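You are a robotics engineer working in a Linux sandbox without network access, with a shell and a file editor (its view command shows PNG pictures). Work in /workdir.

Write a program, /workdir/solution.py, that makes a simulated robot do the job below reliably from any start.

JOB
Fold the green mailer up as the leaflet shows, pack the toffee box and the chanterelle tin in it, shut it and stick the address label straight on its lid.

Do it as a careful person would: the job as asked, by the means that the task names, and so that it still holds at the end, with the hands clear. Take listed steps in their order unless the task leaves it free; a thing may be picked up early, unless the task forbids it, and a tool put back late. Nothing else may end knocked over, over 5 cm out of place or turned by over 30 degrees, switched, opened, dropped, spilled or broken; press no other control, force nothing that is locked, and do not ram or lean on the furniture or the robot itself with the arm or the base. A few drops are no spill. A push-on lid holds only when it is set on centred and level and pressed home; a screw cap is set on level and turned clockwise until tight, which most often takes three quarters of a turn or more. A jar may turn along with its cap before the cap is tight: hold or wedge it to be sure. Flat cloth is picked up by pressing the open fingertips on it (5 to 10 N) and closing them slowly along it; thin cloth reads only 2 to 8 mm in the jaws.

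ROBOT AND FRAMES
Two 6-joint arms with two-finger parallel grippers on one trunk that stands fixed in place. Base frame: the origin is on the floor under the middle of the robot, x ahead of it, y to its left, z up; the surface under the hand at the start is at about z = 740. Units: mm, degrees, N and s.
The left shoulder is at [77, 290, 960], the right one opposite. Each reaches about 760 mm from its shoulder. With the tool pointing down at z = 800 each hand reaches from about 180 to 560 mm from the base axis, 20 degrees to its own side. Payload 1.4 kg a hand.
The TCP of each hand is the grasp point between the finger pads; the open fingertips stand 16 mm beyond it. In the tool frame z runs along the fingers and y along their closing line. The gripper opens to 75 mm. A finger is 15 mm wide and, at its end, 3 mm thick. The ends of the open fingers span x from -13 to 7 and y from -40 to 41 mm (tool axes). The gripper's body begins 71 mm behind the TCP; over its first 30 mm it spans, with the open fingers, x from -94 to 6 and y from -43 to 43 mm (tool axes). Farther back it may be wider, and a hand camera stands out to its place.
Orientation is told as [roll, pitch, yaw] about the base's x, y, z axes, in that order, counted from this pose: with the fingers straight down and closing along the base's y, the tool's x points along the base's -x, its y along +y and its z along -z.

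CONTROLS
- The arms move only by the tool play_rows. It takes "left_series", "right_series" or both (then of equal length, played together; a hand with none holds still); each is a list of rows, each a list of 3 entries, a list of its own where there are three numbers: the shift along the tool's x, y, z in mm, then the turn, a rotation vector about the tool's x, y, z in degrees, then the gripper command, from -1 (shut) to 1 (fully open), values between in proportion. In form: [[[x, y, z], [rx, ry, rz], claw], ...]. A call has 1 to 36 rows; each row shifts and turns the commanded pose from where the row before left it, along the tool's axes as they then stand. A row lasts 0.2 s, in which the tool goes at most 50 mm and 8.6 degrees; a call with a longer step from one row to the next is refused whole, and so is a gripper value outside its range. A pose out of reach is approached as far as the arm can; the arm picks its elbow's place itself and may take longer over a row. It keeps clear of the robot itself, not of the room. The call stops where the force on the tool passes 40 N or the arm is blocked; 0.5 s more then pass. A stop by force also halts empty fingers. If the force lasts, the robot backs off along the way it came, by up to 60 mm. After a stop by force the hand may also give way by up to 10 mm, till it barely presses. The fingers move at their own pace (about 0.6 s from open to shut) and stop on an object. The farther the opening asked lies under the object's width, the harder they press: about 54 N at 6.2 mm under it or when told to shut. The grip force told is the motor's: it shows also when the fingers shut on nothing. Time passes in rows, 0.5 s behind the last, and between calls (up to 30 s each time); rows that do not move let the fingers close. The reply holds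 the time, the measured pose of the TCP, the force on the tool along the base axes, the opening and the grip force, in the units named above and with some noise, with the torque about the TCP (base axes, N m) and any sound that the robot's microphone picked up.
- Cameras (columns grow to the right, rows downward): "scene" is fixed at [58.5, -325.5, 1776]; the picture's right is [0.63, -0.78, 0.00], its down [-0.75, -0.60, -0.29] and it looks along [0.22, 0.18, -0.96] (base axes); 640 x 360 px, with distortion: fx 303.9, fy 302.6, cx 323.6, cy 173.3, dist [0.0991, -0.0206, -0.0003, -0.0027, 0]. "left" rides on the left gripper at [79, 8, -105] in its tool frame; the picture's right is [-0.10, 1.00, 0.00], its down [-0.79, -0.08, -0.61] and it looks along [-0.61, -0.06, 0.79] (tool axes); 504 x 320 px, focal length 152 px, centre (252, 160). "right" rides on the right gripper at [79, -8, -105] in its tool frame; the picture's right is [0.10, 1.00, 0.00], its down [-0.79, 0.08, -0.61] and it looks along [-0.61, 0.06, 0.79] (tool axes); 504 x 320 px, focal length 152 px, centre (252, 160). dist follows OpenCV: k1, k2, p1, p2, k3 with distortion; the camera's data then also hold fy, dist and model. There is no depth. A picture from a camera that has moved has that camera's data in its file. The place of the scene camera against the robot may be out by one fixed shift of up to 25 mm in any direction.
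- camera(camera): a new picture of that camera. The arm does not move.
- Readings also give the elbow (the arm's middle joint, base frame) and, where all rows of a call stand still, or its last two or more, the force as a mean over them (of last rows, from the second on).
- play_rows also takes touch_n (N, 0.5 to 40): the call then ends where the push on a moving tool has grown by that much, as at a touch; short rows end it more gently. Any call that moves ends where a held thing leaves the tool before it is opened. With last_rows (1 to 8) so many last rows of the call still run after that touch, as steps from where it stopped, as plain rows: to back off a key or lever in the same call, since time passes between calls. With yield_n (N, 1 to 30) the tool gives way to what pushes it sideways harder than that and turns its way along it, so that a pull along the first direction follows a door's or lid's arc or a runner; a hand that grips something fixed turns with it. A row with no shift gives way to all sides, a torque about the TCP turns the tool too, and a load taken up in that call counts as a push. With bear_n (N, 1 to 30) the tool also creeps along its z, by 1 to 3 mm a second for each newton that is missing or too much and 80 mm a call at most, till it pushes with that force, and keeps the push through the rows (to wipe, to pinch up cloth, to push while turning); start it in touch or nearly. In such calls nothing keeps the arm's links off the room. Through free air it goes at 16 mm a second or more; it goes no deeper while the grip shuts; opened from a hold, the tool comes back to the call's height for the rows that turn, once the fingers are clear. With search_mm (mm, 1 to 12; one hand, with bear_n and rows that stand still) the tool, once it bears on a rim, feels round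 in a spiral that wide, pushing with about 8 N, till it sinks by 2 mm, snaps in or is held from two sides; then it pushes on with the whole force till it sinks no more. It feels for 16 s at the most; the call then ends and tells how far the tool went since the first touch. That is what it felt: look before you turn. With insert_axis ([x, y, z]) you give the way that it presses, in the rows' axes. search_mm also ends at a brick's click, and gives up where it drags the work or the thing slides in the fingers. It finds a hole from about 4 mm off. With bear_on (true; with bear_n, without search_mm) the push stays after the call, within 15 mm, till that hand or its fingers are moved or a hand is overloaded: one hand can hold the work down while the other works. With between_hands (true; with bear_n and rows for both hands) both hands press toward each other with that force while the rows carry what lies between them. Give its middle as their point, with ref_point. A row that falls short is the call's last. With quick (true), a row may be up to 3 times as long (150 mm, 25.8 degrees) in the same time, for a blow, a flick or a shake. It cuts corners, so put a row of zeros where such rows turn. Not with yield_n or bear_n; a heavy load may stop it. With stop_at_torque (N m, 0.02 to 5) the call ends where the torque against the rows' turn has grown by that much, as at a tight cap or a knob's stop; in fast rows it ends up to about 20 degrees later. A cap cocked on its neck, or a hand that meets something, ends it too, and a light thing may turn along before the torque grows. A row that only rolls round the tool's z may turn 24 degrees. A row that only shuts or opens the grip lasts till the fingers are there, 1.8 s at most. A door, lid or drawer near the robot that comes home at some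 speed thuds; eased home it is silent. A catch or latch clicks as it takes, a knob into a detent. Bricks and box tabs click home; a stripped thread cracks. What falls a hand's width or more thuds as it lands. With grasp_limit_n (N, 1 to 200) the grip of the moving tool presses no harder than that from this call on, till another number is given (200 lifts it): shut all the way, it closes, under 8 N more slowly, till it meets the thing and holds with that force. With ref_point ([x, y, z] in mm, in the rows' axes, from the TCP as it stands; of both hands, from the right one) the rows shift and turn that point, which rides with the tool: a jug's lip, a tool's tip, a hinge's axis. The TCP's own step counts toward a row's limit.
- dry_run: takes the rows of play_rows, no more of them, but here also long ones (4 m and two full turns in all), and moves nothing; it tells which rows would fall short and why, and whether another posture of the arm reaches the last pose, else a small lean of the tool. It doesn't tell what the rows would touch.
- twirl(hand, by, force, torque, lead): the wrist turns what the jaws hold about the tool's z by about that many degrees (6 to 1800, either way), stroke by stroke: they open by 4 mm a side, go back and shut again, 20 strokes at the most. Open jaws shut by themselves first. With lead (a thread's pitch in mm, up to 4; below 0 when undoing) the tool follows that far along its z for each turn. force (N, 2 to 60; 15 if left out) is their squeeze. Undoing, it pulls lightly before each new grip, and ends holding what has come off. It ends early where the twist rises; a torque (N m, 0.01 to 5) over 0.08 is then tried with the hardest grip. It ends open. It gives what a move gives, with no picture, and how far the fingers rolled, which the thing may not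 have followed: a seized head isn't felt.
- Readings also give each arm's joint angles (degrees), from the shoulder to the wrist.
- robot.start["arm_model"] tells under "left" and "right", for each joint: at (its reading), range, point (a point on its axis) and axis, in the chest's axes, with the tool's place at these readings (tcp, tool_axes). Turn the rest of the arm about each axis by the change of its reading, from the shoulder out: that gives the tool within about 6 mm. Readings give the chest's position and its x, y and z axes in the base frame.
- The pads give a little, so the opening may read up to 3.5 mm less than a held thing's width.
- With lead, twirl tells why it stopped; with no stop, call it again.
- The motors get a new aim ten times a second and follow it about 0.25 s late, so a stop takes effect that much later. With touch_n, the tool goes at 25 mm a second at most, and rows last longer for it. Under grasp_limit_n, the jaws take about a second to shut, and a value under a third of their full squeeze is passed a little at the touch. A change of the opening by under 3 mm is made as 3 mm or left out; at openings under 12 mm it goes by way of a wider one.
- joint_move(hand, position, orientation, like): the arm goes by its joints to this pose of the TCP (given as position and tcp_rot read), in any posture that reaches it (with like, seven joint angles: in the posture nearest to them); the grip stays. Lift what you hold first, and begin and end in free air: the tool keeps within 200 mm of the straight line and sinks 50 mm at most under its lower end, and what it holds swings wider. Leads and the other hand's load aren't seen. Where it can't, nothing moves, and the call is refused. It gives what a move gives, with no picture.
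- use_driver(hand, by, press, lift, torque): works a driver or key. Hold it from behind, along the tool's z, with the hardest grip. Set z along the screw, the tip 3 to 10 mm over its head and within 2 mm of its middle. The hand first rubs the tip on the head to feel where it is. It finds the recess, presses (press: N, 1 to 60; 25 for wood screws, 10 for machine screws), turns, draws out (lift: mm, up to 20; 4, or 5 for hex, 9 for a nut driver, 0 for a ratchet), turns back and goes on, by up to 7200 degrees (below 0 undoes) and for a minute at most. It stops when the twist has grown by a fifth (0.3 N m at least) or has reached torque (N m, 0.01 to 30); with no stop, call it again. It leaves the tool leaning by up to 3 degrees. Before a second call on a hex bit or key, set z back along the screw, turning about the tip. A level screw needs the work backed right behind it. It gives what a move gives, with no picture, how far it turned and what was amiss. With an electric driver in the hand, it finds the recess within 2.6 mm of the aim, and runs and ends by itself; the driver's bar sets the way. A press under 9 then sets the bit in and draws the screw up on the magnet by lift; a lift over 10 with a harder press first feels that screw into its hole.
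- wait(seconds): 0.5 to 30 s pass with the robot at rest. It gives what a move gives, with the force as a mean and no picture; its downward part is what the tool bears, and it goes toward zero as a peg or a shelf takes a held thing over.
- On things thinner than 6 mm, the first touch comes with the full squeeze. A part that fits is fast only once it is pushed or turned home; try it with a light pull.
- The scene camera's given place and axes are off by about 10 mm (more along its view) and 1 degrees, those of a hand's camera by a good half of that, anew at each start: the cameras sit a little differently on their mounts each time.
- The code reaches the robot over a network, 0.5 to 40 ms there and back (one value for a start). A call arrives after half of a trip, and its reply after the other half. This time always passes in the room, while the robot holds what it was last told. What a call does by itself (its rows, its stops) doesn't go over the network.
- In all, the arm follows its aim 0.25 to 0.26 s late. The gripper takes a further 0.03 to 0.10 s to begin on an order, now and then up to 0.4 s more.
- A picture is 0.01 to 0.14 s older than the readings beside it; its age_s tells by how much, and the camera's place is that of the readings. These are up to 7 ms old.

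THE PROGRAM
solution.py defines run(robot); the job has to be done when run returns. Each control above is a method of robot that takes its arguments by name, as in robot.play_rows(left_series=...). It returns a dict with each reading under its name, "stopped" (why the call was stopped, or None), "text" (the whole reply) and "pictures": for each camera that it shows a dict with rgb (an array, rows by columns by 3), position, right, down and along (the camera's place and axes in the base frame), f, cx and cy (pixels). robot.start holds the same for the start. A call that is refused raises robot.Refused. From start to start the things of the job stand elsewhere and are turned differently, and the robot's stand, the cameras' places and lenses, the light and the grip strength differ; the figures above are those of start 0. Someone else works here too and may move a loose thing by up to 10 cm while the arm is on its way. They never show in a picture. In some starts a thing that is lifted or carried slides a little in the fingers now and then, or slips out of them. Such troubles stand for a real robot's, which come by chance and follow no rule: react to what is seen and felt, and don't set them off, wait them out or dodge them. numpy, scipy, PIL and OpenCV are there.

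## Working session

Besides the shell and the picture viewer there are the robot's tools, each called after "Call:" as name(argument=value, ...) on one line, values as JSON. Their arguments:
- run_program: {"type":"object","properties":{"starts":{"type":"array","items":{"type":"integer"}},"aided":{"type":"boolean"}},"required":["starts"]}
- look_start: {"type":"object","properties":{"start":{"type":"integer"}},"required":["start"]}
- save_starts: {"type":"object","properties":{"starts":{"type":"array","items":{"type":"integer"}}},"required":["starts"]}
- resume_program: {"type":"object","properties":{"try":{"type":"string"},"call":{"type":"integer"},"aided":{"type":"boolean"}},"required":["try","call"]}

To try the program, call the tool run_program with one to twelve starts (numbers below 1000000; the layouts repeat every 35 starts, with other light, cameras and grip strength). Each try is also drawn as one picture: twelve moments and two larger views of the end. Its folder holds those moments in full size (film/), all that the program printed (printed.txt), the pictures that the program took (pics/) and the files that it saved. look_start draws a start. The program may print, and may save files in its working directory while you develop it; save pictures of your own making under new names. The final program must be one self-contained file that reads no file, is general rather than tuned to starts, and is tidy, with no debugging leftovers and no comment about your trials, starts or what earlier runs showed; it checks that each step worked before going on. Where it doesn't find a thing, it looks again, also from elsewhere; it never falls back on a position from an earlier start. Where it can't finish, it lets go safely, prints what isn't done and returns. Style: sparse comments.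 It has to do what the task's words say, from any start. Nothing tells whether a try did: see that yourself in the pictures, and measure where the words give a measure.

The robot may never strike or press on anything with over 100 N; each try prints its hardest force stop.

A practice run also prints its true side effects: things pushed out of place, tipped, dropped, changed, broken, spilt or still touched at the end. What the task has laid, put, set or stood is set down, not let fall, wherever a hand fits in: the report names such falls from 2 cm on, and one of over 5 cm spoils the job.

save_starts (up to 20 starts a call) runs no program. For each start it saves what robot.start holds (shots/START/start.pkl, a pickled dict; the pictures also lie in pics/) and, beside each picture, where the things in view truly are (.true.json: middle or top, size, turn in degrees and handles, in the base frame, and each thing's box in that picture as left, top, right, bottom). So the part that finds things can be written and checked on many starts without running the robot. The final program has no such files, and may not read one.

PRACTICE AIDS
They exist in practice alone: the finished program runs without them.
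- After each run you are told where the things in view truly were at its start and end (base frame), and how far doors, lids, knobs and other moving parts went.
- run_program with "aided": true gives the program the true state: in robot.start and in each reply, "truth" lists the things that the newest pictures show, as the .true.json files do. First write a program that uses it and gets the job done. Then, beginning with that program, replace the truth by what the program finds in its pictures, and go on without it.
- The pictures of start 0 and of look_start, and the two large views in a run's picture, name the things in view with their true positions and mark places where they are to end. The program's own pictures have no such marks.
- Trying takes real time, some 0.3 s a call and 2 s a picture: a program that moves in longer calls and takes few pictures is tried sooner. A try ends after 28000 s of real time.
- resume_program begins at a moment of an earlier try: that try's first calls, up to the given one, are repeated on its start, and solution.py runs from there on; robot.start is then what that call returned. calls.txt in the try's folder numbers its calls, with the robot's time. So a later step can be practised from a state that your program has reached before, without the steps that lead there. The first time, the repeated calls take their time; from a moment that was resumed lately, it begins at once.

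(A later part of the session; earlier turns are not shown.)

```bash
cd /workdir; cat src/a_base.py
```

```text
"""Fold the green mailer, pack it, shut it and stick the address label on its lid."""
from collections import namedtuple

import cv2
import numpy as np
from scipy.ndimage import map_coordinates
from scipy.spatial import cKDTree
from scipy.spatial.transform import Rotation

TABLE = 740.0
X, Y, Z = np.eye(3)
POINTING_DOWN = np.diag([-1.0, 1.0, -1.0])
TIP = np.array([1.5, 0.0, 16.0])
OPEN = 75.0
JOINT_STIFFNESS = np.array([400, 360, 300, 14, 14, 11.0])  # N m / rad
PLATFORM_FRONT, PLATFORM_BOTTOM, PLATFORM_TOP = 162, 785, 850


class GiveUp(Exception):
    pass


# ---------------------------------------------------------------- geometry

def vec(*values):
    return np.array(values, float)


def sin(deg):
    return np.sin(np.radians(deg))


def cos(deg):
    return np.cos(np.radians(deg))


def wrap(deg):
    return (deg + 180) % 360 - 180


def norm(v):
    return np.linalg.norm(v, axis=-1)


def turn(axis, deg=None):
    """Rotation about an axis; without an angle the axis is a rotation vector in degrees."""
    length = norm(axis)
    if length < 1e-9:
        return np.eye(3)
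    x, y, z = np.asarray(axis) / length
    cross = np.array([[0, -z, y], [z, 0, -x], [-y, x, 0]])
    deg = length if deg is None else deg
    return np.eye(3) + sin(deg) * cross + (1 - cos(deg)) * cross @ cross


def rotvec(R):
    return Rotation.from_matrix(R).as_rotvec(degrees=True)


def grid(*axes):
    return np.stack(np.meshgrid(*axes, indexing="ij"), -1).reshape(-1, len(axes))


def block(xs, ys, zs):
    return grid(xs, ys, zs).astype(float)


Pose = namedtuple("Pose", "p R gap force")


def pose(at, pitch=0, lean=0, yaw=0, gap=0, force=(0, 0, 0), finger=0):
    """A fingertip pose, told for the left hand; the right hand takes its mirror image.

    The tip leads away from the robot by pitch and toward the other hand by lean; yaw swings
    the camera outward. With finger = -1 or 1 the place is that of one finger, not the middle.
    """
    axis = vec(np.tan(np.radians(pitch)), -np.tan(np.radians(lean)), -1)
    tilt = turn(np.cross(-Z, axis), np.degrees(np.arccos(1 / norm(axis))))
    R = tilt @ turn(Z, -yaw) @ POINTING_DOWN
    return Pose(vec(*at) - finger * gap / 2 * R[:, 1], R, gap, vec(*force))


def shifted(p, by, **changes):
    return p._replace(p=p.p + by, **changes)


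class Frame:
    def __init__(self, origin, R):
        self.origin, self.R = origin, R

    @classmethod
    def on_table(cls, x, y, heading, height=0):
        return cls(vec(x, y, TABLE + height), turn(Z, heading))

    @property
    def heading(self):
        return np.degrees(np.arctan2(self.R[1, 0], self.R[0, 0]))

    @property
    def place(self):
        return vec(*self.origin[:2], self.heading)

    def world(self, points):
        return np.asarray(points, float) @ self.R.T + self.origin

    def local(self, points):
        return (np.asarray(points, float) - self.origin) @ self.R

    def sub(self, at=(0, 0, 0), axis=Z, deg=0):
        return Frame(self.world(at), self.R @ turn(axis, deg))

    def put(self, poses, side=1):
        m = vec(1, side, 1)
        return [Pose(self.world(p.p * m), self.R @ (p.R * np.outer(m, m)), p.gap, self.R @ (p.force * m))
                for p in poses]


BASE = Frame.on_table(0, 0, 0)


def gripper_parts(gap):
    """Corners of the gripper's convex parts, in the tool's axes from the fingertip."""
    outline = [(-3.5, 16, 2.5), (-13, 4, 5), (-30, -15, 10), (-52, -41, 19), (-91, -53, 27)]
    parts = [np.vstack([block([x, 7], [s * gap / 2, s * min(gap / 2 + thick, 62)], [z]) for x, z, thick in pair])
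             for s in (1, -1) for pair in (outline[:4], outline[3:])]
    parts += [block([-94, 8], [-48, 48], [-62, -90]), block([-73, -13], [-30, 30], [-90, -200]),
              block([0, 80], [-8, 8], [-110, -124]), block([72, 100], [-22, 22], [-100, -128])]
    return [part - TIP for part in parts]


def gripper_points(poses):
    clouds = []
    for p in poses:
        corners = np.vstack([np.vstack([part, (part + np.roll(part, 1, 0)) / 2, (part + np.roll(part, 4, 0)) / 2])
                             for part in gripper_parts(p.gap)])
        clouds.append(corners @ p.R.T + p.p)
    return np.vstack(clouds)


# -------------------------------------------------------------------- arms

class Arm:
    """Kinematics of one arm, with the joint and camera offsets found by calibration."""

    def __init__(self, start, name):
        self.name, self.side = name, 1 if name == "left" else -1
        model, chest = start["arm_model"][name], np.array(start["chest position"])
        used = [0, 1, 3, 4, 5, 6]
        points, axes = np.array(model["point"])[used] + chest, np.array(model["axis"])[used]
        tcp, R = np.array(model["tcp"]) + chest, np.array(model["tool_axes"]).T
        wrist = points[5] + axes[5] * ((points[4] - points[5]) @ axes[5])
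        self.base = points[0] * (1, 1, 0)
        self.shoulder = vec(norm((points[1] - self.base)[:2]), 0, points[1][2])
        self.links = norm(np.diff([points[1], points[2], points[3], wrist], axis=0))
        self.hand = (tcp - wrist) @ R + TIP
        self.limits = np.tile([-360.0, 360.0], (6, 1))
        now = self.inverse(tcp + R @ TIP, R)[0]
        sense = np.sign((self.forward(now)[3] * axes).sum(1))[:, None]
        span = np.array(model["range"])[used] - np.array(model["at"])[used, None]
        self.limits = np.sort(now[:, None] + sense * span)
        self.offsets, self.mount, self.stand = np.zeros(6), np.zeros(6), Frame(np.zeros(3), np.eye(3))
        self.command, self.goal, self.joints, self.gap = None, None, now, OPEN

    def forward(self, q):
        """Fingertip, tool axes, joint places and joint axes at these angles."""
        swing = turn(Z, q[0])
        places = [self.base, self.base + swing @ self.shoulder]
        for length, slope in zip(self.links, np.cumsum(q[1:4])):
            places.append(places[-1] + swing @ vec(sin(slope), 0, cos(slope)) * length)
        wrist = swing @ turn(Y, slope)
        R = wrist @ turn(X, q[4]) @ turn(Z, q[5])
        axes = [Z] + [swing[:, 1]] * 3 + [wrist[:, 0], R[:, 2]]
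        return places[-1] + R @ self.hand, R, np.array(places + places[-1:]), np.array(axes)

    def inverse(self, p, R):
        """Joint angles and their least distance from a limit; takes stacks of poses too."""
        w = p - R @ self.hand - self.base
        swing = np.arctan2(w[..., 1], w[..., 0])
        c, s = np.cos(swing)[..., None], np.sin(swing)[..., None]
        ahead, across = c * R[..., 0, :] + s * R[..., 1, :], c * R[..., 1, :] - s * R[..., 0, :]
        slope = np.arctan2(ahead[..., 2], R[..., 2, 2]) % (2 * np.pi)
        a, b, last = self.links
        r = norm(w[..., :2]) - self.shoulder[0] - last * np.sin(slope)
        z = w[..., 2] - self.shoulder[2] - last * np.cos(slope)
        bend = np.arccos(np.clip((r * r + z * z - a * a - b * b) / (2 * a * b), -1, 1))
        upper = np.arctan2(r, z) - np.arctan2(b * np.sin(bend), a + b * np.cos(bend))
        q = np.degrees(np.stack([swing, upper, bend, slope - upper - bend, -np.arcsin(across[..., 2].clip(-1, 1)),
                                 np.arctan2(across[..., 0], across[..., 1])], -1))
        margin = np.minimum(q - self.limits[:, 0], self.limits[:, 1] - q).min(-1)
        return q, np.minimum(margin, (a + b - np.hypot(r, z)) / 2)

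    def solve(self, p, R):
        """Motor angles that truly bring the fingertip to this pose, and their margin."""
        q, margin = self.inverse(self.stand.local(p), self.stand.R.T @ R)
        q = q - self.offsets
        return q, np.minimum(margin, np.minimum(q - self.limits[:, 0], self.limits[:, 1] - q).min(-1))

    def margin(self, poses):
        return self.solve(np.array([p.p for p in poses]), np.array([p.R for p in poses]))[1].min()

    def aim(self, goal):
        """Motor angles for a pose, wound up so that the soft joints push with its force."""
        q = self.solve(goal.p, goal.R)[0]
        tip, _, places, axes = self.forward(q)
        return q + np.degrees(np.cross(axes, (tip - places) / 1000) @ goal.force / JOINT_STIFFNESS)

    def true_pose(self, q):
        tip, R = self.forward(q + self.offsets)[:2]
        return Pose(self.stand.world(tip), self.stand.R @ R, self.gap, np.zeros(3))

    @property
    def now(self):
        return self.true_pose(self.joints)

    def read(self, reply):
        R = Rotation.from_euler("xyz", reply[self.name + "_tcp_rot"], degrees=True).as_matrix() @ POINTING_DOWN
        self.reading = np.array(reply[self.name + "_position"]) + R @ TIP, R
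        self.joints = self.inverse(*self.reading)[0]
        self.gap = reply[self.name + "_finger_gap"]

    def eased(self, poses):
        """The poses, tilted as little as brings them well within reach."""
        out = np.mean([p.p for p in poses], 0) - self.base
        tries = [[p._replace(R=turn(np.cross(out, Z), deg) @ p.R) for p in poses]
                 for deg in sorted(range(-30, 55, 5), key=abs)]
        return max(tries, key=lambda t: min(self.margin(t), 10))

    def hull(self):
        """Convex parts of the gripper and the arm where they are now."""
        p = self.now
        joints = self.stand.world(self.forward(self.joints + self.offsets)[2][1:5])
        cube = block([-42, 42], [-42, 42], [-42, 42])
        return ([part @ p.R.T + p.p for part in gripper_parts(self.gap)]
                + [np.vstack([a + cube, b + cube]) for a, b in zip(joints, joints[1:])])


class Hands:
    """Plays fingertip poses on both arms and keeps track of what they were last told."""

    def __init__(self, robot):
        self.robot = robot
        self.left, self.right = self.arms = [Arm(robot.start, name) for name in ("left", "right")]
        self.heard = ""
        self.update(robot.start)
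        for arm in self.arms:
            arm.command, arm.goal = arm.reading, arm.now

    def update(self, reply):
        for arm in self.arms:
            arm.read(reply)
        self.heard += "".join(line for line in reply.get("text", "").splitlines() if line.startswith("heard"))
        return reply

    def other(self, arm):
        return self.right if arm is self.left else self.left

    def wait(self, seconds):
        self.update(self.robot.wait(seconds=seconds))

    def go(self, arm, poses, step=15, **options):
        return self.play({arm: self.straight(arm, poses, step)}, **options)

    def go_both(self, paths, step=15):
        return self.play({arm: self.straight(arm, poses, step) for arm, poses in paths.items()})

    def travel(self, paths):
        """Moves through free air, joint by joint, so that the way is always within reach."""
        return self.play({arm: self.by_joints(arm, poses) for arm, poses in paths.items()})

    def grip(self, arm, gap, **options):
        return self.go(arm, [arm.goal._replace(gap=gap)], **options)

    def settle(self, arm, goal):
        """Goes to a pose in free air and takes up what the joints' friction leaves over."""
        self.go(arm, [goal], 8)
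        self.go(arm, [shifted(goal, np.clip(goal.p - arm.now.p, -6, 6))], 8)

    @staticmethod
    def between(start, end, step):
        spin = rotvec(start[1].T @ end[1])
        n = int(max(norm(end[0] - start[0]) / step, norm(spin) / 6.5)) + 1
        return [(start[0] + (end[0] - start[0]) * t, start[1] @ turn(spin * t)) for t in np.arange(1, n + 1) / n]

    def straight(self, arm, poses, step):
        path, last = [], arm.command
        for arm.goal in poses:
            end = arm.forward(arm.aim(arm.goal))[:2]
            path += [(*p, arm.goal.gap) for p in self.between(last, end, step)]
            last = end
        return path

    def by_joints(self, arm, poses):
        path, last = [], arm.command
        for arm.goal in poses:
            q0, q1 = arm.inverse(*last)[0], arm.aim(arm.goal)
            n = int(np.abs((q1 - q0) * (1.5, 1.5, 1.5, 1, 1, 1)).max() / 5) + 1
            for q in np.linspace(q0, q1, n + 1)[1:]:
                path += [(*p, arm.goal.gap) for p in self.between(last, arm.forward(q)[:2], 36)]
                last = path[-1][:2]
        return path

    @staticmethod
    def rows(arm, path):
        rows, (p0, R0) = [], arm.command
        for p, R, gap in path:
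            shift = ((p - R @ TIP) - (p0 - R0 @ TIP)) @ R0
            rows.append([shift.tolist(), rotvec(R0.T @ R).tolist(), float(np.clip(gap / OPEN * 2 - 1, -1, 1))])
            p0, R0 = p, R
        return rows

    def play(self, paths, **options):
        """Plays the paths together; False if a hand was stopped for good or fell short."""
        for _ in range(4):
            n = max(map(len, paths.values()))
            paths = {arm: path + path[-1:] * (n - len(path)) for arm, path in paths.items()}
            for first in range(0, n, 36):
                part = {arm: path[first:first + 36] for arm, path in paths.items()}
                series = {arm.name + "_series": self.rows(arm, path) for arm, path in part.items()}
                reply = self.update(self.robot.play_rows(**series, **options))
                for arm, path in part.items():
                    arm.command = path[-1][:2]
                short = "short by" in reply["text"]
                if reply["stopped"] or short:
                    break
            else:
                return True
            # After a stop the robot counts further rows from where the hands are.
            for arm in self.arms if reply["stopped"] else part:
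                arm.command = arm.reading
            if short or "left the tool" not in reply["stopped"]:
                return False
            done = first + np.argmin(sum(norm([p[0] - arm.reading[0] for p in path]) for arm, path in part.items()))
            paths = {arm: self.between_rows(arm, path[done:]) for arm, path in paths.items()}
            for arm in set(self.arms) - set(paths):
                paths[arm] = self.straight(arm, [arm.goal], 15)
        return False

    def between_rows(self, arm, path):
        return [(*p, path[0][2]) for p in self.between(arm.command, path[0], 15)] + path[1:]
```

```bash
cd /workdir; cat src/b_vision.py; cat dev/build.py
```

```text
# -------------------------------------------------------------- the mailer
# Its frame: origin under the middle of the floor, x toward the lid, y to the left.

HALF_DEPTH, HALF_WIDTH, WALL = 56.5, 93, 61
LID_DEPTH, LID_HALF_WIDTH, LID_HEIGHT = 110.5, 82.5, 64
TUCK_HINGE, TUCK = 228, 52


def mailer_panels():
    """name: (parent, point on the hinge, hinge axis, outline in the flat blank)"""
    def both(half):
        return half + [(x, -y) for x, y in half[::-1]]

    panels = {
        "floor": (None, None, None, both([(-56.5, 93), (56.5, 93)])),
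        "front": ("floor", (-56.5, 0), Y, both([(-117.5, 90), (-56.5, 90)])),
        "back": ("floor", (56.5, 0), -Y, both([(56.5, 90), (117.5, 90)])),
        "lid": ("back", (117.5, 0), -Y, both([(117.5, 82.5), (228, 82.5)])),
        "tuck": ("lid", (228, 0), -Y, both([(228, 78), (262, 78), (271, 75.5), (277.5, 69), (280, 60)])),
    }
    ear = [(59, 90), (59, 140.5), (99.5, 140.5), (114.5, 115.5), (114.5, 90)]
    wing = [(119.5, 82.5), (122.5, 96), (129.5, 108), (144, 122.5), (163, 133), (201.5, 133), (218.5, 82.5)]
    for hand, s in (("left ", 1), ("right ", -1)):
        for name, parent, hinge, outline in (
                ("front ear", "front", 90, [(-x, y) for x, y in ear]),
                ("back ear", "back", 90, ear),
                ("wing", "lid", 82.5, wing),
                ("outer", "floor", 93, [(-57, 93), (57, 93), (57, 154), (-57, 154)]),
                ("ridge", hand + "outer", 154, [(-53.5, 154), (53.5, 154), (53.5, 161), (-53.5, 161)]),
                ("inner", hand + "ridge", 161, [(-53.5, 161), (53.5, 161), (51.5, 220.5), (-51.5, 220.5)])):
            panels[hand + name] = (parent, (0, s * hinge), s * X, [(x, s * y) for x, y in outline])
    return panels


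PANELS = mailer_panels()


def lifted(points, z):
    return np.c_[points, np.broadcast_to(z, len(points))].astype(float)


def border(outline, spacing=6):
    """Points along an outline, and its direction at each."""
    corners = np.array(outline, float)
    points, directions = [], []
    for a, b in zip(corners, np.roll(corners, -1, 0)):
        n = max(1, int(norm(b - a) / spacing))
        points.append(a + (b - a) * ((np.arange(n) + 0.5) / n)[:, None])
        directions.append(np.tile((b - a) / norm(b - a), (n, 1)))
    return np.vstack(points), np.vstack(directions)


def interior(outline, spacing=24):
    corners = np.array(outline, np.float32)
    points = grid(*[np.linspace(a + 3, b - 3, int((b - a) / spacing) + 1) for a, b in zip(corners.min(0), corners.max(0))])
    return points[[cv2.pointPolygonTest(corners, tuple(map(float, p)), False) > 0 for p in points]]


BORDERS = {name: border(panel[3]) for name, panel in PANELS.items()}
INTERIORS = {name: interior(panel[3]) for name, panel in PANELS.items()}
SLABS = {name: np.vstack([lifted(panel[3], z) for z in (-1.5, 1.5)]) for name, panel in PANELS.items()}


def panel_frames(frame, folds):
    frames = {"floor": frame.sub((0, 0, 1.5))}
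    for name, (parent, hinge, axis, _) in list(PANELS.items())[1:]:
        frames[name] = frames[parent]
        if folds.get(name):
            R, point = turn(axis, folds[name]), vec(*hinge, 0)
            frames[name] = Frame(frames[parent].world(point - R @ point), frames[parent].R @ R)
    return frames


def card_points(frame, folds, rim=True):
    return np.vstack([f.world(lifted(BORDERS[name][0][::2] if rim else INTERIORS[name], 0))
                      for name, f in panel_frames(frame, folds).items()])


# ------------------------------------------------------------------ vision

class View:
    """A picture from a hand's camera."""

    def __init__(self, hands, arm, picture):
        tip, R = arm.reading
        axes = Rotation.from_matrix(np.array([picture[k] for k in ("right", "down", "along")]).T).as_matrix()
        self.arm, self.joints = arm, arm.joints
        self.seat = Frame((np.array(picture["position"]) - tip) @ R, R.T @ axes)
        self.focal, self.centre = picture["f"], vec(picture["cx"], picture["cy"]) - 0.5
        self.rgb = cv2.GaussianBlur(picture["rgb"].astype(np.float32), (0, 0), 0.7)
        self.red = self.rgb[..., 0]
        self.size = vec(*self.red.shape[::-1])
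        self.locate()
        self.hidden = cv2.dilate(self.paint(arm.hull()[:6] + hands.other(arm).hull()), np.ones((5, 5), np.uint8)) > 0
        # Colours are told against the table's, which takes out the light and the camera's cast.
        seen = self.rgb[~self.hidden & (self.paint([block([200, 620], [-450, 450], [TABLE])]) > 0)]
        seen = seen if len(seen) > 500 else self.rgb.reshape(-1, 3)
        self.table = np.median(seen[seen[:, 0] >= np.percentile(seen[:, 0], 70)], axis=0)
        self.log = np.log((self.rgb + 6) / (self.table + 6))
        self.green = self.log[..., 1] - self.log[..., 0]
        self.card = np.where(self.green > 0.33, 1.0, np.where(self.red > 0.35 * self.table[0], -1.0, 0.0))
        self.card[self.hidden & (self.card < 0)] = 0

    def locate(self):
        hand = self.arm.true_pose(self.joints)
        self.in_hand = Frame(self.seat.origin + self.arm.mount[:3], turn(self.arm.mount[3:]) @ self.seat.R)
        self.camera = Frame(hand.p + hand.R @ self.in_hand.origin, hand.R @ self.in_hand.R)

    def pixels(self, points, camera=None):
        q = (camera or self.camera).local(points)
        return q[..., :2] / np.maximum(q[..., 2:], 10) * self.focal + self.centre

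    def on_plane(self, pixels, height):
        rays = lifted((pixels - self.centre) / self.focal, 1) @ self.camera.R.T
        return self.camera.origin + rays * (TABLE + height - self.camera.origin[2]) / np.minimum(rays[:, 2:], -0.05)

    @staticmethod
    def sample(image, pixels, order=1):
        return map_coordinates(image, [pixels[..., 1], pixels[..., 0]], order=order, cval=0)

    def paint(self, parts, scale=1):
        """Mask of convex parts, each given by its corners."""
        mask = np.zeros((self.size[::-1] * scale).astype(int), np.uint8)
        for part in parts:
            if self.camera.local(part)[:, 2].max() > 20:
                corners = np.clip((self.pixels(part) + 0.5) * scale - 0.5, -9000, 9000) * 16
                cv2.fillConvexPoly(mask, cv2.convexHull(corners.astype(np.int32)), 1, shift=4)
        return mask

    def from_above(self, image, points):
        q = self.pixels(points).astype(np.float32)
        q[self.sample(self.hidden, q, 0) > 0] = -9
        return cv2.remap(image, q[..., 0], q[..., 1], cv2.INTER_LINEAR, borderValue=(np.nan,) * 3)

    def overlap(self, frame, folds):
        mask = self.paint([f.world(SLABS[name]) for name, f in panel_frames(frame, folds).items()])
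        return self.card[mask > 0].sum()

    def silhouette(self, frames):
        """Points of the card's rim that stand against the background, with their normals in the picture."""
        mask = self.paint([f.world(SLABS[name]) for name, f in frames.items()], 2)
        points, normals = {}, [np.zeros((0, 2))]
        for name, (along, direction) in BORDERS.items():
            under, over, onward = (self.pixels(frames[name].world(lifted(p, z)))
                                   for p, z in ((along, -1.5), (along, 1.5), (along + direction, 1.5)))
            n = (onward - over)[:, ::-1] * (1, -1) / (norm(onward - over)[:, None] + 1e-9)
            n *= np.sign(((over - over.mean(0)) * n).sum(1))[:, None]
            upper = ((over - under) * n).sum(1) > 0
            q = np.where(upper[:, None], over, under)
            good = (q > 3).all(1) & (q < self.size - 4).all(1) & (self.sample(self.hidden, q, 0) == 0)
            for distance in (-2.5, 1.2, 2.5, 4):
                good &= (self.sample(mask, (q + n * distance + 0.25) * 2) > 0) == (distance < 0)
            if good.any():
                points[name] = lifted(along, np.where(upper, 1.5, -1.5))[good]
                normals.append(n[good])
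        return points, np.vstack(normals)

    def edges(self, q, normals, reach, label=False):
        """How far along its normal the edge lies from each point, and whether one is there."""
        t = np.arange(-reach - 3, reach + 3.01, 0.5)
        line = q[:, None] + normals[:, None] * t[None, :, None]
        red = self.sample(self.red, line) / self.table[0]
        if label:
            inside, red = red[:, 2:-10] > 0.55, -red
        else:
            green = self.sample(self.green, line)
            inside = (green[:, 1:-11] > 0.33) & (green[:, 11:-1] < 0.3) & (red[:, 11:-1] > 0.42)
        rise, t = (red[:, 8:-4] - red[:, 4:-8]) * inside, t[6:-6]
        best = (np.minimum(rise, 0.33) * np.exp(-0.5 * (t / reach) ** 2) + rise * 0.02).argmax(1)
        weight = np.maximum(red[:, 7:-5] - red[:, 5:-7], 0) ** 2 * (np.abs(t - t[best][:, None]) <= 2)
        return (weight * t).sum(1) / (weight.sum(1) + 1e-9), rise[np.arange(len(q)), best] > 0.11


def fit_edges(match, start, spread, reaches):
    """Robust fit of a model to edges. match(x, reach) gives a projection function and the edges it met."""
    x, spread = np.array(start, float), np.array(spread, float)
    for reach in reaches:
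        project, distance, found = match(x, reach)
        if found.sum() < 8:
            return x, 0, 0
        here = project(x)
        J = np.array([(project(x + step) - here) / 0.05 for step in np.eye(len(x)) * 0.05]).T
        change = np.zeros(len(x))
        for i in range(8):
            error = distance - J @ change
            weight = found / (1 + (error / max(0.6, reach * 0.7 ** (i + 1))) ** 2)
            change = np.linalg.solve(J.T @ (J * weight[:, None]) + np.diag(4 / spread ** 2),
                                     J.T @ (weight * distance) - 4 * (x - start) / spread ** 2)
        x += change
    close = (found > 0) & (np.abs(error) < 1.5)
    return x, close.sum(), close.mean()


def card_matcher(views, state):
    """For fit_edges; state(x) gives the frames of the mailer's panels."""
    def match(x, reach):
        frames = state(x)
        rims = [(view, *view.silhouette(frames)) for view in views]
        rims = [rim for rim in rims if rim[1]]

        def pixels(x):
            frames = state(x)
            return [view.pixels(np.vstack([frames[name].world(p) for name, p in points.items()]))
                    for view, points, _ in rims]

        def project(x):
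            return np.concatenate([(q * rim[2]).sum(1) for q, rim in zip(pixels(x), rims)])

        met = [view.edges(q, normals, reach) for q, (view, _, normals) in zip(pixels(x), rims)]
        distance, found = np.hstack(met) if met else np.zeros((2, 0))
        return project, distance + 0.3, found
    return match


def search_card(views, folds, xs, ys, headings):
    """The place, out of those given, where most of the card falls on green."""
    places, best = lifted(grid(xs, ys), 0), (-np.inf, None)
    for heading in headings:
        points = card_points(Frame.on_table(0, 0, heading), folds, rim=False) + places[:, None]
        score = sum(view.sample(view.card, view.pixels(points), 0).mean(1) for view in views)
        best = max(best, (score.max(), (*places[score.argmax(), :2], heading)))
    return np.array(best[1], float)


def find_card(views, folds, near=None):
    if near is None:
        near = search_card(views, folds, np.arange(240, 700, 20), np.arange(-300, 400, 20), range(-180, 180, 10))
    else:
        wide = np.arange(-120, 121, 12)
        near = search_card(views, folds, near[0] + wide, near[1] + wide, near[2] + np.arange(-40, 41, 8))
    fine = np.arange(-20, 21, 4)
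    return search_card(views, folds, near[0] + fine, near[1] + fine, near[2] + np.arange(-8, 9, 2))


def fingertips(views):
    """Pixels of both open fingertips: what stays dark in all of one hand's pictures."""
    light = np.max([view.rgb.max(2) / view.table.max() for view in views], axis=0)
    tips = []
    for x, y in np.round(views[0].pixels(FINGER_CORNERS, views[0].in_hand)).astype(int):
        patch = cv2.resize(light[y - 22:y + 26, x - 20:x + 20], None, fx=4, fy=4, interpolation=cv2.INTER_CUBIC)
        dark = patch < (np.percentile(patch, 5) + np.percentile(patch, 70)) / 2
        labels = cv2.connectedComponents(dark.astype(np.uint8))[1]
        rows, columns = np.nonzero(labels == np.bincount(labels[dark]).argmax())
        apex = vec(columns[rows < rows.min() + 4].mean(), rows.min())
        tips.append((apex + 0.5) / 4 - 0.5 + (x - 20, y - 22))
    return np.array(tips)


FINGER_CORNERS = np.array([[3.0, -38.7, 0], [3.0, 38.7, 0]])


def calibrate(arms, views, place):
    """Fits joint offsets, camera mounts and the robot's stance to pictures of the flat blank."""
    own = [[view for view in views if view.arm is arm] for arm in arms]
    tips = np.concatenate([fingertips(group).ravel() for group in own])

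    def state(x):
        for arm, errors in zip(arms, x[6:].reshape(2, 12)):
            arm.offsets, arm.mount = errors[:6], errors[6:]
            arm.stand = Frame(vec(0, 0, TABLE + x[3]) - turn(vec(*x[4:6], 0)) @ (Z * TABLE), turn(vec(*x[4:6], 0)))
        for view in views:
            view.locate()
        return panel_frames(Frame.on_table(*x[:3]), {})

    def tip_pixels():
        return np.concatenate([g[0].pixels(FINGER_CORNERS, g[0].in_hand).ravel() for g in own])

    def match(x, reach):
        project, distance, found = card_matcher(views, state)(x, reach)
        return (lambda x: np.r_[project(x), tip_pixels()],
                np.r_[distance, tips - tip_pixels()], np.r_[found, np.full(len(tips), 30)])

    start = np.r_[place, 4, 0, -1, np.zeros(24)]
    spread = [30, 30, 8, 4, 0.4, 0.7] + [1.5, 1, 1, 3, 2, 3, 5, 5, 5, 0.5, 0.5, 0.5] * 2
    x, _, share = fit_edges(match, start, spread, (28, 22, 16, 12, 8, 5, 3, 2, 2))
    state(x)
    return x[:3], share


import glob
s=''.join(open(f).read() for f in sorted(glob.glob('/workdir/src/*.py')))
open('/workdir/main.py','w').write(s.rstrip()+'\n')
```

```bash
cd /workdir; cat dev/lib.py; cat dev/s2.py; cat dev/s3.py
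```

```text
import numpy as np, pickle, os, time
from scipy.spatial.transform import Rotation as Rot, Slerp
np.set_printoptions(precision=1,suppress=True,linewidth=160)
R0=np.diag([-1.,1,-1])
def rpy(r): return Rot.from_euler('xyz',r,degrees=True).as_matrix()@R0
def to_rpy(R): return Rot.from_matrix(R@R0).as_euler('xyz',degrees=True)
def rot(axis,deg):
    a=np.array(axis,float); return Rot.from_rotvec(a/np.linalg.norm(a)*deg,degrees=True).as_matrix()
def V(*a): return np.array(a,float)
exec(open('/workdir/dev/kin.py').read())
class Dev:
    def __init__(s,robot,res=None):
        s.r=robot; s.last=robot.start; s.log=[]; s.marks={}
        s.cmd={h:s.meas(h) for h in ('left','right')}
        s.g={h:s.last[h+'_finger_gap']/37.5-1 for h in ('left','right')}
        s.g={h:float(np.clip(v,-1,1)) for h,v in s.g.items()}
        s.n=0
        st=robot.start if 'arm_model' in robot.start else pickle.load(open('/workdir/shots/28/start.pkl','rb'))
        s.kin={h:Kin(st,h) for h in ('left','right')}
        if res:
            import glob
            s.marks=pickle.load(open(glob.glob(f'/workdir/runs/{res[0]:03d}_*/marks.pk')[0],'rb'))
            s.n,s.cmd,s.g=s.marks[res[1]]; s.cmd=dict(s.cmd); s.g=dict(s.g)
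    def mark(s,name):
        s.marks[name]=(s.n,dict(s.cmd),dict(s.g)); pickle.dump(s.marks,open('marks.pk','wb')); print('MARK',name,s.n)
    def wait(s,t):
        s.last=s.r.wait(seconds=t); s.n+=1
        for l in s.last['text'].split('\n'):
            if not l.startswith(('clock','left','right','chest','stops so far')): print('  w>',l[:200])
    def meas(s,h): return np.array(s.last[h+'_position']),rpy(s.last[h+'_tcp_rot'])
    def F(s,h): return np.array(s.last[h+'_contact_force'])
    def rows(s,h,path,start=None):
        p,R=start or s.cmd[h]; out=[]
        for q,Q,g in path:
            out.append([[float(v) for v in R.T@(q-p)],[float(v) for v in Rot.from_matrix(R.T@Q).as_rotvec(degrees=True)],float(g)])
            p,R=q,Q
        return out
    def line(s,h,p,R=None,g=None,step=30,ang=7,n=None,start=None):
        p0,Ra=start or s.cmd[h]; p=np.array(p,float); R=Ra if R is None else R; g=s.g[h] if g is None else g
        rv=Rot.from_matrix(Ra.T@R).as_rotvec(degrees=True)
        n=n or int(max(np.linalg.norm(p-p0)/step,np.linalg.norm(rv)/ang))+1
        return [(p0+(p-p0)*i/n,Ra@Rot.from_rotvec(rv*i/n,degrees=True).as_matrix(),g) for i in range(1,n+1)]
    def play(s,paths,**kw):
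        n=max(len(p) for p in paths.values())
        paths={h:p+[p[-1]]*(n-len(p)) for h,p in paths.items()}
        for i in range(0,n,36):
            r=s.r.play_rows(**{h+'_series':s.rows(h,p[i:i+36]) for h,p in paths.items()},**kw); s.n+=1
            s.last=r; s.log.append({k:v for k,v in r.items() if k not in('pictures','truth','text')})
            for h,p in paths.items():
                e=p[i:i+36][-1]; s.cmd[h]=e[:2]; s.g[h]=e[2]
            s.log[-1]['cmd']=dict(s.cmd); pickle.dump(s.log,open('log.pk','wb'))
            extra=[l for l in r['text'].split('\n') if not l.startswith(('clock','left_','right_','chest','left joints','right joints','stops so far'))]
            if extra: print('  >',s.n,[e[:200] for e in extra])
            if r['stopped'] or any('short' in e for e in extra):
                for h in s.cmd:
                    if h in paths or r['stopped']: s.cmd[h]=s.meas(h)
                if not r['stopped'] and not getattr(s,'lax',0): raise RuntimeError('short')
                break
        return r
    def go(s,h,p,R=None,g=None,step=30,ang=7,n=None,**kw):
        return s.play({h:s.line(h,p,R,g,step,ang,n)},**kw)
    def q(s,h): return np.radians(np.array(s.last[h+'_joint angles'])[[0,1,3,4,5,6]])
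    def jpath(s,h,p,R,g=None):
        k=s.kin[h];g=s.g[h] if g is None else g;p=np.array(p,float)
        q0,_,_=k.ik(*s.cmd[h],s.q(h));q1,m,j=k.ik(p,R)
        if m<1: print('  unreachable',h,p,to_rpy(R),m,j)
        n=2
        while True:
            P=[k.fk(q0+(q1-q0)*i/n) for i in range(n+1)]
            if all(np.linalg.norm(a[0]-b[0])<35 and Rot.from_matrix(a[1].T@b[1]).magnitude()<0.13 for a,b in zip(P,P[1:])): break
            n+=1+n//5
        return [(a,b,g) for a,b in P[1:-1]]+[(p,R,g)]
    def jgo(s,h,p,R,g=None): return s.play({h:s.jpath(h,p,R,g)})
    def show(s,h,tag=''):
        p,R=s.meas(h)
        print(f'[{s.n}]',tag,h[0],'err',p-s.cmd[h][0],Rot.from_matrix(R@s.cmd[h][1].T).as_rotvec(degrees=True),'F',s.F(h),'gap',s.last[h+'_finger_gap'],s.ang())
    def pic(s,c,name=None):
        r=s.r.camera(camera=c); s.n+=1; p=r['pictures'][c]; s.last={**s.last,'truth':r.get('truth',[])}
        s.truth={t['name'].replace('green mailer ',''):t for t in r.get('truth',[])}
        if name:
            pickle.dump(dict(pic=p,read={k:v for k,v in s.last.items() if k not in('pictures','truth')},truth=s.truth),open(f'{name}_{c}.pkl','wb'))
        return p
    def angles(s,t=None): print('   ',s.ang(t))
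    def ang(s,t=None):
        t=t or {t['name'].replace('green mailer ',''):t for t in s.last.get('truth',[])}
        m=t.get('green mailer',{})
        ab=lambda k:''.join(w[0] for w in k.split())
        if not m and 'axis' in t.get('back wall',{}): b=t['back wall']; m=dict(centre=V(*b['pivot'])+np.cross(b['axis'],[0,0,56.5]),yaw=np.degrees(np.arctan2(*b['axis'][1::-1])),tilt='?')
        return (f"M{[int(v) for v in m['centre']]} {m['yaw']:.0f} t{m['tilt']} " if m else '')+' '.join(f"{ab(k)}={v['now']:.0f}" for k,v in sorted(t.items()) if 'now' in v and abs(v['now'])>0.5 and ab(k) in getattr(s,'only',[ab(k)]))
def tcp(R,pt,at): return np.array(at,float)-R@np.array(pt,float)
class Frame:
    def __init__(s,c,yaw): s.c=V(c[0],c[1],740); s.R=rot([0,0,1],yaw+90)
    def P(s,*a): return s.c+s.R@V(*a)
    def O(s,r): return s.R@rpy(r)
def land(d,h,press=4,depth=30,verbose=False):
    p=d.cmd[h][0].copy()
    for i in range(int(depth/3)):
        p=p-[0,0,3]; d.play({h:d.line(h,p,n=1)})
        lag=d.meas(h)[0][2]-p[2]
        if verbose: d.show(h,'land')
        if lag>press: break
    return d.meas(h)[0][2]
def T(d): return {''.join(w[0] for w in t['name'].replace('green mailer ','').split()):t.get('now') for t in d.last.get('truth',[])}
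def MF(d):
    for c in (None,'left','right','scene'):
        if c: d.pic(c)
        t={t['name'].replace('green mailer ',''):t for t in d.last.get('truth',[])}
        if 'green mailer' in t: m=t['green mailer']; return Frame(m['centre'],m['yaw'])
        for k,v,s in (('back wall',56.5,1),('front wall',-56.5,-1)):
            if k in t:
                yaw=np.degrees(np.arctan2(s*t[k]['axis'][1],s*t[k]['axis'][0])); F=Frame((0,0),yaw); return Frame(V(*t[k]['pivot'])-F.R[:,0]*v,yaw)
def still(d,h,n=2): return d.play({h:[(*d.cmd[h],d.g[h])]*n})
STIFF=np.array([400,360,300,14,14,11.])
TIP=V(1.5,0,16)
def W(d,h,at,R,F=(0,0,0),g=-1,pt=TIP):
    p=np.array(at,float)-R@pt; F=np.array(F,float)
    if F.any():
        k=d.kin[h]; q,m,j=k.ik(p,R,d.q(h)); p0,R0_,P,A=k.fk(q,True)
        p1,R1=k.fk(q+np.cross(A,(at-P)/1000)@F/STIFF); p,R=p+p1-p0,R1@R0_.T@R
    return p,R,g
def chain(d,h,ws,step=30,ang=7):
    out=[];s=d.cmd[h]
    for w in ws: out+=d.line(h,*w,step=step,ang=ang,start=s); s=w[:2]
    return out
def mv(d,h,*ws,step=30,ang=7,**kw): return d.play({h:chain(d,h,ws,step,ang)},**kw)
def tipM(d,h,M,pt=TIP):
    p,R=d.meas(h); return M.R.T@(p+R@pt-M.c)
def st(d,h,M,tag=''):
    p,R=d.meas(h); z=M.R.T@R[:,2]
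    print(f'[{d.n}]',tag,h[0],'tip',tipM(d,h,M),'lean',np.degrees([np.arctan2(z[0],-z[2]),np.arctan2(z[1],-z[2])]).round(),'F',(M.R.T@d.F(h)).round(),d.ang())
def sind(a): return np.sin(np.radians(a))
def cosd(a): return np.cos(np.radians(a))
exec(open('/workdir/dev/geo.py').read())
def nudge2(d,h,o,e,L,key,N=11,top=27,N2=None):
    f=Flap(d,h,o,e); a=-12; N2=N if N2 is None else N2
    for rep in range(4):
        mv(d,h,f.P(-L-18,25,a),f.P(-L-7,4,a),f.P(-L-7,0,a,0,-5),f.P(-L-2,0,a,3,-5),f.P(-L-2,0,a,N,-5),step=12)
        A=lambda th,N=None:f.P(-2-L*cosd(th),L*sind(th)+2,min(a,-2-th),np.interp(L*sind(th),[6,30],[N0,N2]) if N is None else N); N0=N
        n=int(L*np.radians(top)/4)
        mv(d,h,*[A(t) for t in np.linspace(0,top,n+1)[1:]]); st(d,h,MF(d),'nudge')
        if T(d)[key]>15: d.wait(3); mv(d,h,A(18,N2*.6),A(9,N2*.3),A(4,0),f.P(-L-18,15,a),step=12); st(d,h,MF(d),'rel'); return
        mv(d,h,f.P(-L-5,25,a))
def step2(d):
    d.pic('scene'); M=MF(d); v=M.R[:,0]; hf='left' if v[1]<0 else 'right'; hb=OTHER[hf]
    U=-30*np.sign(M.R[0,1])
    d.play({hf:d.jpath(hf,*Flap(d,hf,M.P(-56.5,U,0),v).P(-80,60,-5)),hb:d.jpath(hb,*Flap(d,hb,M.P(18,U,0),-v).P(0,60,45))})
    f=hold(d,hb,M.P(18,U,0),-v,45); M=MF(d)
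    nudge2(d,hf,M.P(-56.5,U,0),v,61,'fw')
    M=MF(d); b=Flap(d,hf,M.P(-56.5,U,0),v)
    mv(d,hf,b.P(-78,15,35),b.P(-68,2,35),b.P(-56,2,35),step=15); st(d,hf,M,'under')
    mv(d,hf,*[b.A(t,52,35,4) for t in (20,40,60,80,100,120,135,148)],step=15); st(d,hf,M,'over'); d.wait(8)
    mv(d,hf,b.A(120,52,35,2),b.A(95,52,35),b.A(70,55,35),b.P(-50,90,20),step=20); st(d,hf,M,'off')
    mv(d,hb,f.P(0,3,45),f.P(-10,50,45))
    d.play({hb:chain(d,hb,[Flap(d,hb,M.P(228,U,0),-v).P(-75,60,-5)]),hf:chain(d,hf,[b.P(40,90,15)])})
    d.pic('scene'); d.mark('back'); back(d)
def back(d):
    M=MF(d); v=M.R[:,0]; hf='left' if v[1]<0 else 'right'; hb=OTHER[hf];U=-30*np.sign(M.R[0,1])
    f=hold(d,hf,M.P(170,U,0),v,45); M=MF(d)
    nudge2(d,hb,M.P(228,U,0),-v,52,'tf')
    mv(d,hf,f.P(0,3,45),f.P(0,40,45),f.P(-150,60,15)); M=MF(d)
    f=hold(d,hf,M.P(-12,U,0),v,15); M=MF(d)
    M=MF(d); b=Flap(d,hb,M.P(56.5,U,0),-v)
    mv(d,hb,b.P(-240,15,35),b.P(-230,2,35),b.P(-214,2,35),step=15); st(d,hb,M,'under')
    mv(d,hb,*[b.A(*k) for k in ((15,210,35,1),(30,205,45,1),(45,200,60,1),(60,185,63,1),(72,130,63,2),(78,80,58,3),(85,46,55,5))],step=20); st(d,hb,M); d.mark('over'); over(d)
def over(d):
    M=MF(d); v=M.R[:,0]; hf='left' if v[1]<0 else 'right'; hb=OTHER[hf];U=-30*np.sign(M.R[0,1]); b=Flap(d,hb,M.P(56.5,U,0),-v); f=Flap(d,hf,M.P(-12,U,0),v)
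    for th,r,lean,N in ((105,44,50,7),(120,44,48,9),(135,44,45,11),(146,44,45,13),(155,44,45,16),(163,44,45,19)):
        mv(d,hb,b.A(th,r,lean,N),step=20); st(d,hb,M,th)
    d.pic('scene','roof'); d.wait(10); st(d,hb,M)
    mv(d,hb,b.A(140,46,45,6),b.A(120,48,48,3),b.A(95,48,52),b.A(70,48,58),b.P(-90,35,55),step=20); st(d,hb,M,'off')
    mv(d,hf,f.P(0,3,15),f.P(0,100,15)); d.pic('scene','back'); d.wait(20); st(d,hf,M); d.mark('turn')
exec(open('/workdir/dev/s2.py').read())
SG={'left':1,'right':-1}
def gp(gap): return gap/37.5-1
def PM(d,h,M,at,o,F=(0,0,0),g=-1):
    """at and F in the mailer frame with u toward the hand's own side"""
    m=V(1,SG[h],1); return W(d,h,M.P(*(V(*at)*m)),M.R@ori(h,*o),M.R@(V(*F)*m),g)
def tm(d,h,M,tag=''):
    print(f'[{d.n}]',tag,h[0],'tip',(tipM(d,h,M)*V(1,SG[h],1)).round(),'F',(M.R.T@d.F(h)*V(1,SG[h],1)).round(),'gap',d.last[h+'_finger_gap'],d.ang())
def pinch(d,h,M,v=-61):
    o=(0,40,90)
    d.play({h:d.jpath(h,*PM(d,h,M,(v,80,85),o,g=gp(36)))})
    mv(d,h,PM(d,h,M,(v,45,29),o,g=gp(36)),step=15); mv(d,h,PM(d,h,M,(v,45,29),o)); 
    mv(d,h,PM(d,h,M,(-56.5,45,29),o,(0,0,-5))); tm(d,h,M,'pinch')
def turn(d):
    M=MF(d); h='right'; o='left'
    d.jgo(o,V(330,300,900),rpy([0,-20,-20]))
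    mv(d,h,up(d,h,60)); p,R,g=PM(d,h,M,(-61,80,130),(0,40,90),g=gp(36))
    mv(d,h,(V(300,-170,930),rpy([0,-40,10]),-1),(p,R,g))
    pinch(d,h,M)
    ws=[]
    for t in np.linspace(0,1,7)[1:]:
        N=Frame(M.c[:2]*(1-t)+V(430,-50)*t,-180+90*t); ws.append(PM(d,h,N,(-56.5,45,29),(0,40,90),(0,0,-3)))
    mv(d,h,*ws,step=15,ang=5); mv(d,h,PM(d,h,N,(-56.5,45,29),(0,40,90),(0,0,-8))); d.pic('scene','p2'); tm(d,h,MF(d),'turned'); d.mark('ears')
def ears(d,h):
    for v0,s in((57,-1),(-56.5,1)):
        M=MF(d); o=lambda th:(np.interp(th,[45,120],[15,30]) if s<0 else 30,np.interp(th,[-40,20],[52,45]),0)
        A=lambda th,N=0,r=38:PM(d,h,M,(v0+s*r*sind(th-10),90+r*cosd(th-10),13),o(th),(s*N*cosd(th),-N*sind(th),0))
        t0=int(min(0,T(d).get(h[0]+('be' if s<0 else 'fe'),0)))-22
        d.play({h:d.jpath(h,*PM(d,h,M,(v0-s*(25-t0*.6),175,50),o(t0)))})
        mv(d,h,A(t0-3,0,70),A(t0),step=15); tm(d,h,M,'start')
        mv(d,h,*[A(t,2) for t in np.linspace(t0+15,142,12)],step=15); tm(d,h,M)
        d.wait(6)
        mv(d,h,A(110,1),A(90,0,42),A(70,0,52),PM(d,h,M,(0,150,50),o(90)),step=15); tm(d,h,M,'off')
    d.pic('scene','ears'); d.mark('side'+h)
```

```bash
cd /workdir; cat dev/s4.py; cat dev/s5.py
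```

```text
exec(open('/workdir/dev/s3.py').read())
def PF(d,h,M,at,o,gap,F=(0,0,0)):
    """at = tip of the inner finger"""
    m=V(1,SG[h],1); return W(d,h,M.P(*(V(*at)*m)),M.R@ori(h,*o),M.R@(V(*F)*m),gp(gap),TIP+V(0,-SG[h]*gap/2,0))
def side(d,h):
    H=OTHER[h]; M=MF(d); s=SG[h]; keep=(*d.cmd[H],-1)
    d.play({h:d.jpath(h,*PM(d,h,M,(0,250,40),(10,35,0)))})
    p,R=d.meas(H); r=rot(M.R[:,0],s*5); o=M.P(0,-s*93,0)
    mv(d,H,W(d,H,o+r@(p+R@TIP-o),r@R,(0,0,2)),step=5,ang=2); tm(d,H,M,'roll')
    mv(d,h,PM(d,h,M,(0,240,6),(10,35,0)),PM(d,h,M,(0,207,5),(10,35,0)),step=12); tm(d,h,M,'under')
    mv(d,H,keep,step=5,ang=2); M=MF(d)
    A=lambda th,o,N,r=105:PM(d,h,M,(0,93+r*cosd(th)+4*sind(th),r*sind(th)-4*cosd(th)),o,(0,-N*sind(th),N*cosd(th)))
    for ks in (((15,(10,35,0),1),(30,(10,40,0),1),(45,(15,50,0),1)),((60,(20,50,0),1),(75,(25,45,0),1),(90,(30,35,0),2))):
        mv(d,h,*[A(*k) for k in ks],step=15); tm(d,h,M,ks[-1][0])
    d.pic('scene','up'); d.mark('roll'+h); roll(d,h)
def roll(d,h):
    M=MF(d)
    B=lambda ph,lean,gap,N=3,r=42:PF(d,h,M,(0,89-r*sind(ph)+5*cosd(ph),61+r*cosd(ph)+5*sind(ph)),(30,lean,0),gap,(0,-N*cosd(ph),-N*sind(ph)))
    for ks in (((0,35,15),(5,33,30),(10,30,45),(15,27,60),(20,24,74),(30,20,74),(45,15,74)),((60,10,74),(75,5,74),(90,0,74),(100,0,74))):
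        mv(d,h,*[B(*k) for k in ks],step=8); tm(d,h,M,ks[-1][0])
    mv(d,h,*[PF(d,h,M,(0,u,z),(30,0,0),74,(0,0,-3)) for u,z in ((50,45),(53,32),(54,20))],step=8); tm(d,h,M)
    Q=lambda gap,z=20,F=0,u=89.5:PM(d,h,M,(0,u,z),(30,0,0),(0,0,-F),g=gp(gap))
    mv(d,h,Q(40)); d.mark('press'+h); press(d,h)
def press(d,h):
    M=MF(d)
    Q=lambda gap,z=20,F=0,u=89.5:PM(d,h,M,(0,u,z),(30,0,0),(0,0,-F),g=gp(gap))
    for gap in (24,18,14,0): mv(d,h,Q(gap)); tm(d,h,M)
    d.wait(1); mv(d,h,Q(40,20,0,89.5),step=5); o=(25,0,0); mv(d,h,PM(d,h,M,(-10,89.5,85),o,g=gp(40))); mv(d,h,PM(d,h,M,(-10,89.5,85),o));  tm(d,h,M,'off')
    mv(d,h,PM(d,h,M,(-10,89.5,64),o),step=8); mv(d,h,PM(d,h,M,(-10,89.5,64),o,(0,0,-20)),step=5); mv(d,h,PM(d,h,M,(-10,89.5,95),o)); tm(d,h,M)
    d.pic('scene','done'); d.mark('done'+h)
exec(open('/workdir/dev/s4.py').read())
def LF(M,l):
    L=Frame((0,0),0); L.c=M.P(56.5,0,62.5); L.R=M.R@rot([0,1,0],-l); return L
SIDE=(0,66,90)
def grab(d,h,M,l):
    L=LF(M,l)
    d.play({h:d.jpath(h,*PM(d,h,L,(10,150,60),(15,60,90),g=gp(70)))}); mv(d,h,PM(d,h,L,(10,110,50),(8,64,90),g=gp(70)),PM(d,h,L,(8,68,42),SIDE,g=gp(70)),PM(d,h,L,(0,68,42),SIDE,g=gp(30)),step=20); mv(d,h,PM(d,h,L,(0,68,42),SIDE)); tm(d,h,L,'grab')
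def swing(d,h,M,l0,l1,u=68):
    mv(d,h,*[PM(d,h,LF(M,l),(0,u,42),SIDE,(0,0,-2)) for l in np.linspace(l0,l1,8)[1:]],step=15,ang=5); tm(d,h,LF(M,l1),'swing')
def tuck(d,h,L):
    o=(5,12,90); B=lambda ph,r,gap,N=4,off=4:PF(d,h,L,(-r*sind(ph)+off*cosd(ph),30,110.5+r*cosd(ph)+off*sind(ph)),o,gap,(-N*cosd(ph),0,-N*sind(ph)))
    d.play({h:d.jpath(h,*PF(d,h,L,(25,40,185),o,60))})
    mv(d,h,B(-20,40,60,0),step=15)
    for ks in (((0,36,60),(20,36,60),(40,36,60),(60,36,60)),((80,36,60),(100,36,55),(120,36,48)),((140,36,38),),((160,36,24),),((175,36,8),)):
        mv(d,h,*[B(*k) for k in ks],step=10); tm(d,h,L,ks[-1][0])
    d.wait(6); mv(d,h,B(150,36,40,2),B(120,36,55,1),B(90,38,60,0),B(60,50,60,0),PF(d,h,L,(-20,60,170),o,60),step=12); tm(d,h,L,'off')
def wing(d,h,L):
    B=lambda ph,r,gap,N=4,off=4:PF(d,h,L,(-r*sind(ph)+off*cosd(ph),82.5+r*cosd(ph)+off*sind(ph),42),SIDE,gap,(-N*cosd(ph),-N*sind(ph),0))
    d.play({h:d.jpath(h,*PF(d,h,L,(25,165,75),SIDE,50))})
    mv(d,h,B(-30,36,50,0),step=15)
    for ks in (((0,32,50),(20,30,50),(40,28,50),(60,26,50)),((80,25,50),(100,25,48),(120,25,42)),((140,25,32),),((160,25,20),)):
        mv(d,h,*[B(*k) for k in ks],step=10); tm(d,h,L,ks[-1][0])
    mv(d,h,PM(d,h,L,(-1.5,58,42),SIDE)); d.wait(4); tm(d,h,L,'flat')
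def unwing(d,h,L):
    B=lambda ph,r,gap,N=0,off=4:PF(d,h,L,(-r*sind(ph)+off*cosd(ph),82.5+r*cosd(ph)+off*sind(ph),42),SIDE,gap,(-N*cosd(ph),-N*sind(ph),0))
    mv(d,h,B(150,25,30),B(120,25,45),B(90,25,50),PF(d,h,L,(-25,150,70),(10,60,90),50),step=12); tm(d,h,L,'off')
def flaps(d):
    M=MF(d); d.pic('scene'); l=-25; h='right'; H='left'
    mv(d,h,PM(d,h,M,(-10,190,130),(25,20,0))); N=Frame((390,-20),-90); mv(d,H,PM(d,H,N,(0,89.5,30),(30,0,0)),step=15); M=MF(d)
    grab(d,h,M,l)
    mv(d,H,(*d.meas(H),gp(40))); mv(d,H,PM(d,H,M,(-10,89.5,85),(30,0,0),g=gp(40)),PM(d,H,M,(-60,130,200),(30,10,45),g=gp(40)),step=15)
    swing(d,h,M,l,15); L=LF(M,15); d.pic('scene','held'); d.mark('held')
    tuck(d,H,L); d.pic('scene','tuck'); d.mark('tucked')
    wing(d,H,L); d.pic('scene','wing')
    mv(d,h,PM(d,h,L,(0,68,42),SIDE,g=gp(40))); mv(d,h,PM(d,h,L,(0,165,80),SIDE,g=gp(40)),step=15)
    wing(d,h,L); unwing(d,h,L); swing(d,H,M,15,-15,58); unwing(d,H,LF(M,-15)); d.pic('scene','flaps'); d.mark('flaps')
def arc(d,h,L,spec,phis,N,top=14,o=SIDE):
    """spec(phi) -> tip, tangent, gap in the frame L with u toward the hand"""
    m=V(1,SG[h],1); i=0; tries=0
    while i<len(phis):
        at,t,gap=spec(phis[i]); mv(d,h,PF(d,h,L,at,o,gap,N*t),step=10)
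        gm=d.last[h+'_finger_gap']; tip=tipM(d,h,L,TIP+V(0,-SG[h]*gm/2,0))*m; lag=(at-tip)@t
        tr=T(d); print(f'[{d.n}]',phis[i],'N %.1f lag %.1f'%(N,lag),(tip-at).round(),'gap',gm,{k:round(tr[k]) for k in('l','tf','llw','rlw') if k in tr},d.ang()[:24])
        N=float(np.clip(N+.5*lag,1,top)); tries+=1
        if lag<5 or tries>2: i+=1; tries=0
    return N
GAP=lambda ph,r:float(np.clip(r*sind(ph)+22 if ph>90 else 99,0,60)) if ph<165 else r*sind(ph)+8
def tuck(d,h,L):
    o=(5,12,90); r=40
    S=lambda ph,r=r,off=4:(V(-r*sind(ph)+off*cosd(ph),30,110.5+r*cosd(ph)+off*sind(ph)),V(-cosd(ph),0,-sind(ph)),GAP(ph,r))
    B=lambda ph,r=r,N=0:PF(d,h,L,S(ph,r)[0],o,60,N*S(ph)[1])
    d.play({h:d.jpath(h,*PF(d,h,L,(25,40,185),o,60))})
    mv(d,h,B(-20),step=15)
    arc(d,h,L,S,[10,30,50,70,90,110,130,150,170],7,o=o)
    d.wait(6); mv(d,h,B(150,r,2),B(120,r,1),B(90),B(60,50),PF(d,h,L,(-20,60,170),o,60),step=12); tm(d,h,L,'off')
def wing(d,h,L):
    def S(ph,off=4):
        r=np.interp(ph,[70,130],[38,28]); return V(-r*sind(ph)+off*cosd(ph),82.5+r*cosd(ph)+off*sind(ph),45),V(-cosd(ph),-sind(ph),0),GAP(ph,r)
    d.play({h:d.jpath(h,*PF(d,h,L,(25,165,75),SIDE,60))})
    mv(d,h,PF(d,h,L,S(-30)[0],SIDE,60),step=15)
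    arc(d,h,L,S,[10,30,50,70,90,110,130,150,165],7)
    mv(d,h,PM(d,h,L,(-1.5,56,45),SIDE)); d.wait(4); tm(d,h,L,'flat')
def flaps2(d):
    M=Frame((398,-25),-90); L=LF(M,15); h='right'; H='left'
    mv(d,h,PM(d,h,L,(0,68,42),SIDE,(0,0,-8)))
    tuck(d,H,L); d.pic('scene','tuck'); d.mark('tucked')
    wing(d,H,L); d.pic('scene','wing'); mv(d,H,PM(d,H,L,(-1.5,56,45),SIDE,(0,0,-8)))
    mv(d,h,PM(d,h,L,(0,68,42),SIDE,g=gp(40))); mv(d,h,PM(d,h,L,(0,165,80),SIDE,g=gp(40)),step=15)
    wing(d,h,L); unwing(d,h,L); swing(d,H,M,15,-15,58); unwing(d,H,LF(M,-15)); d.pic('scene','flaps'); d.mark('flaps')
```

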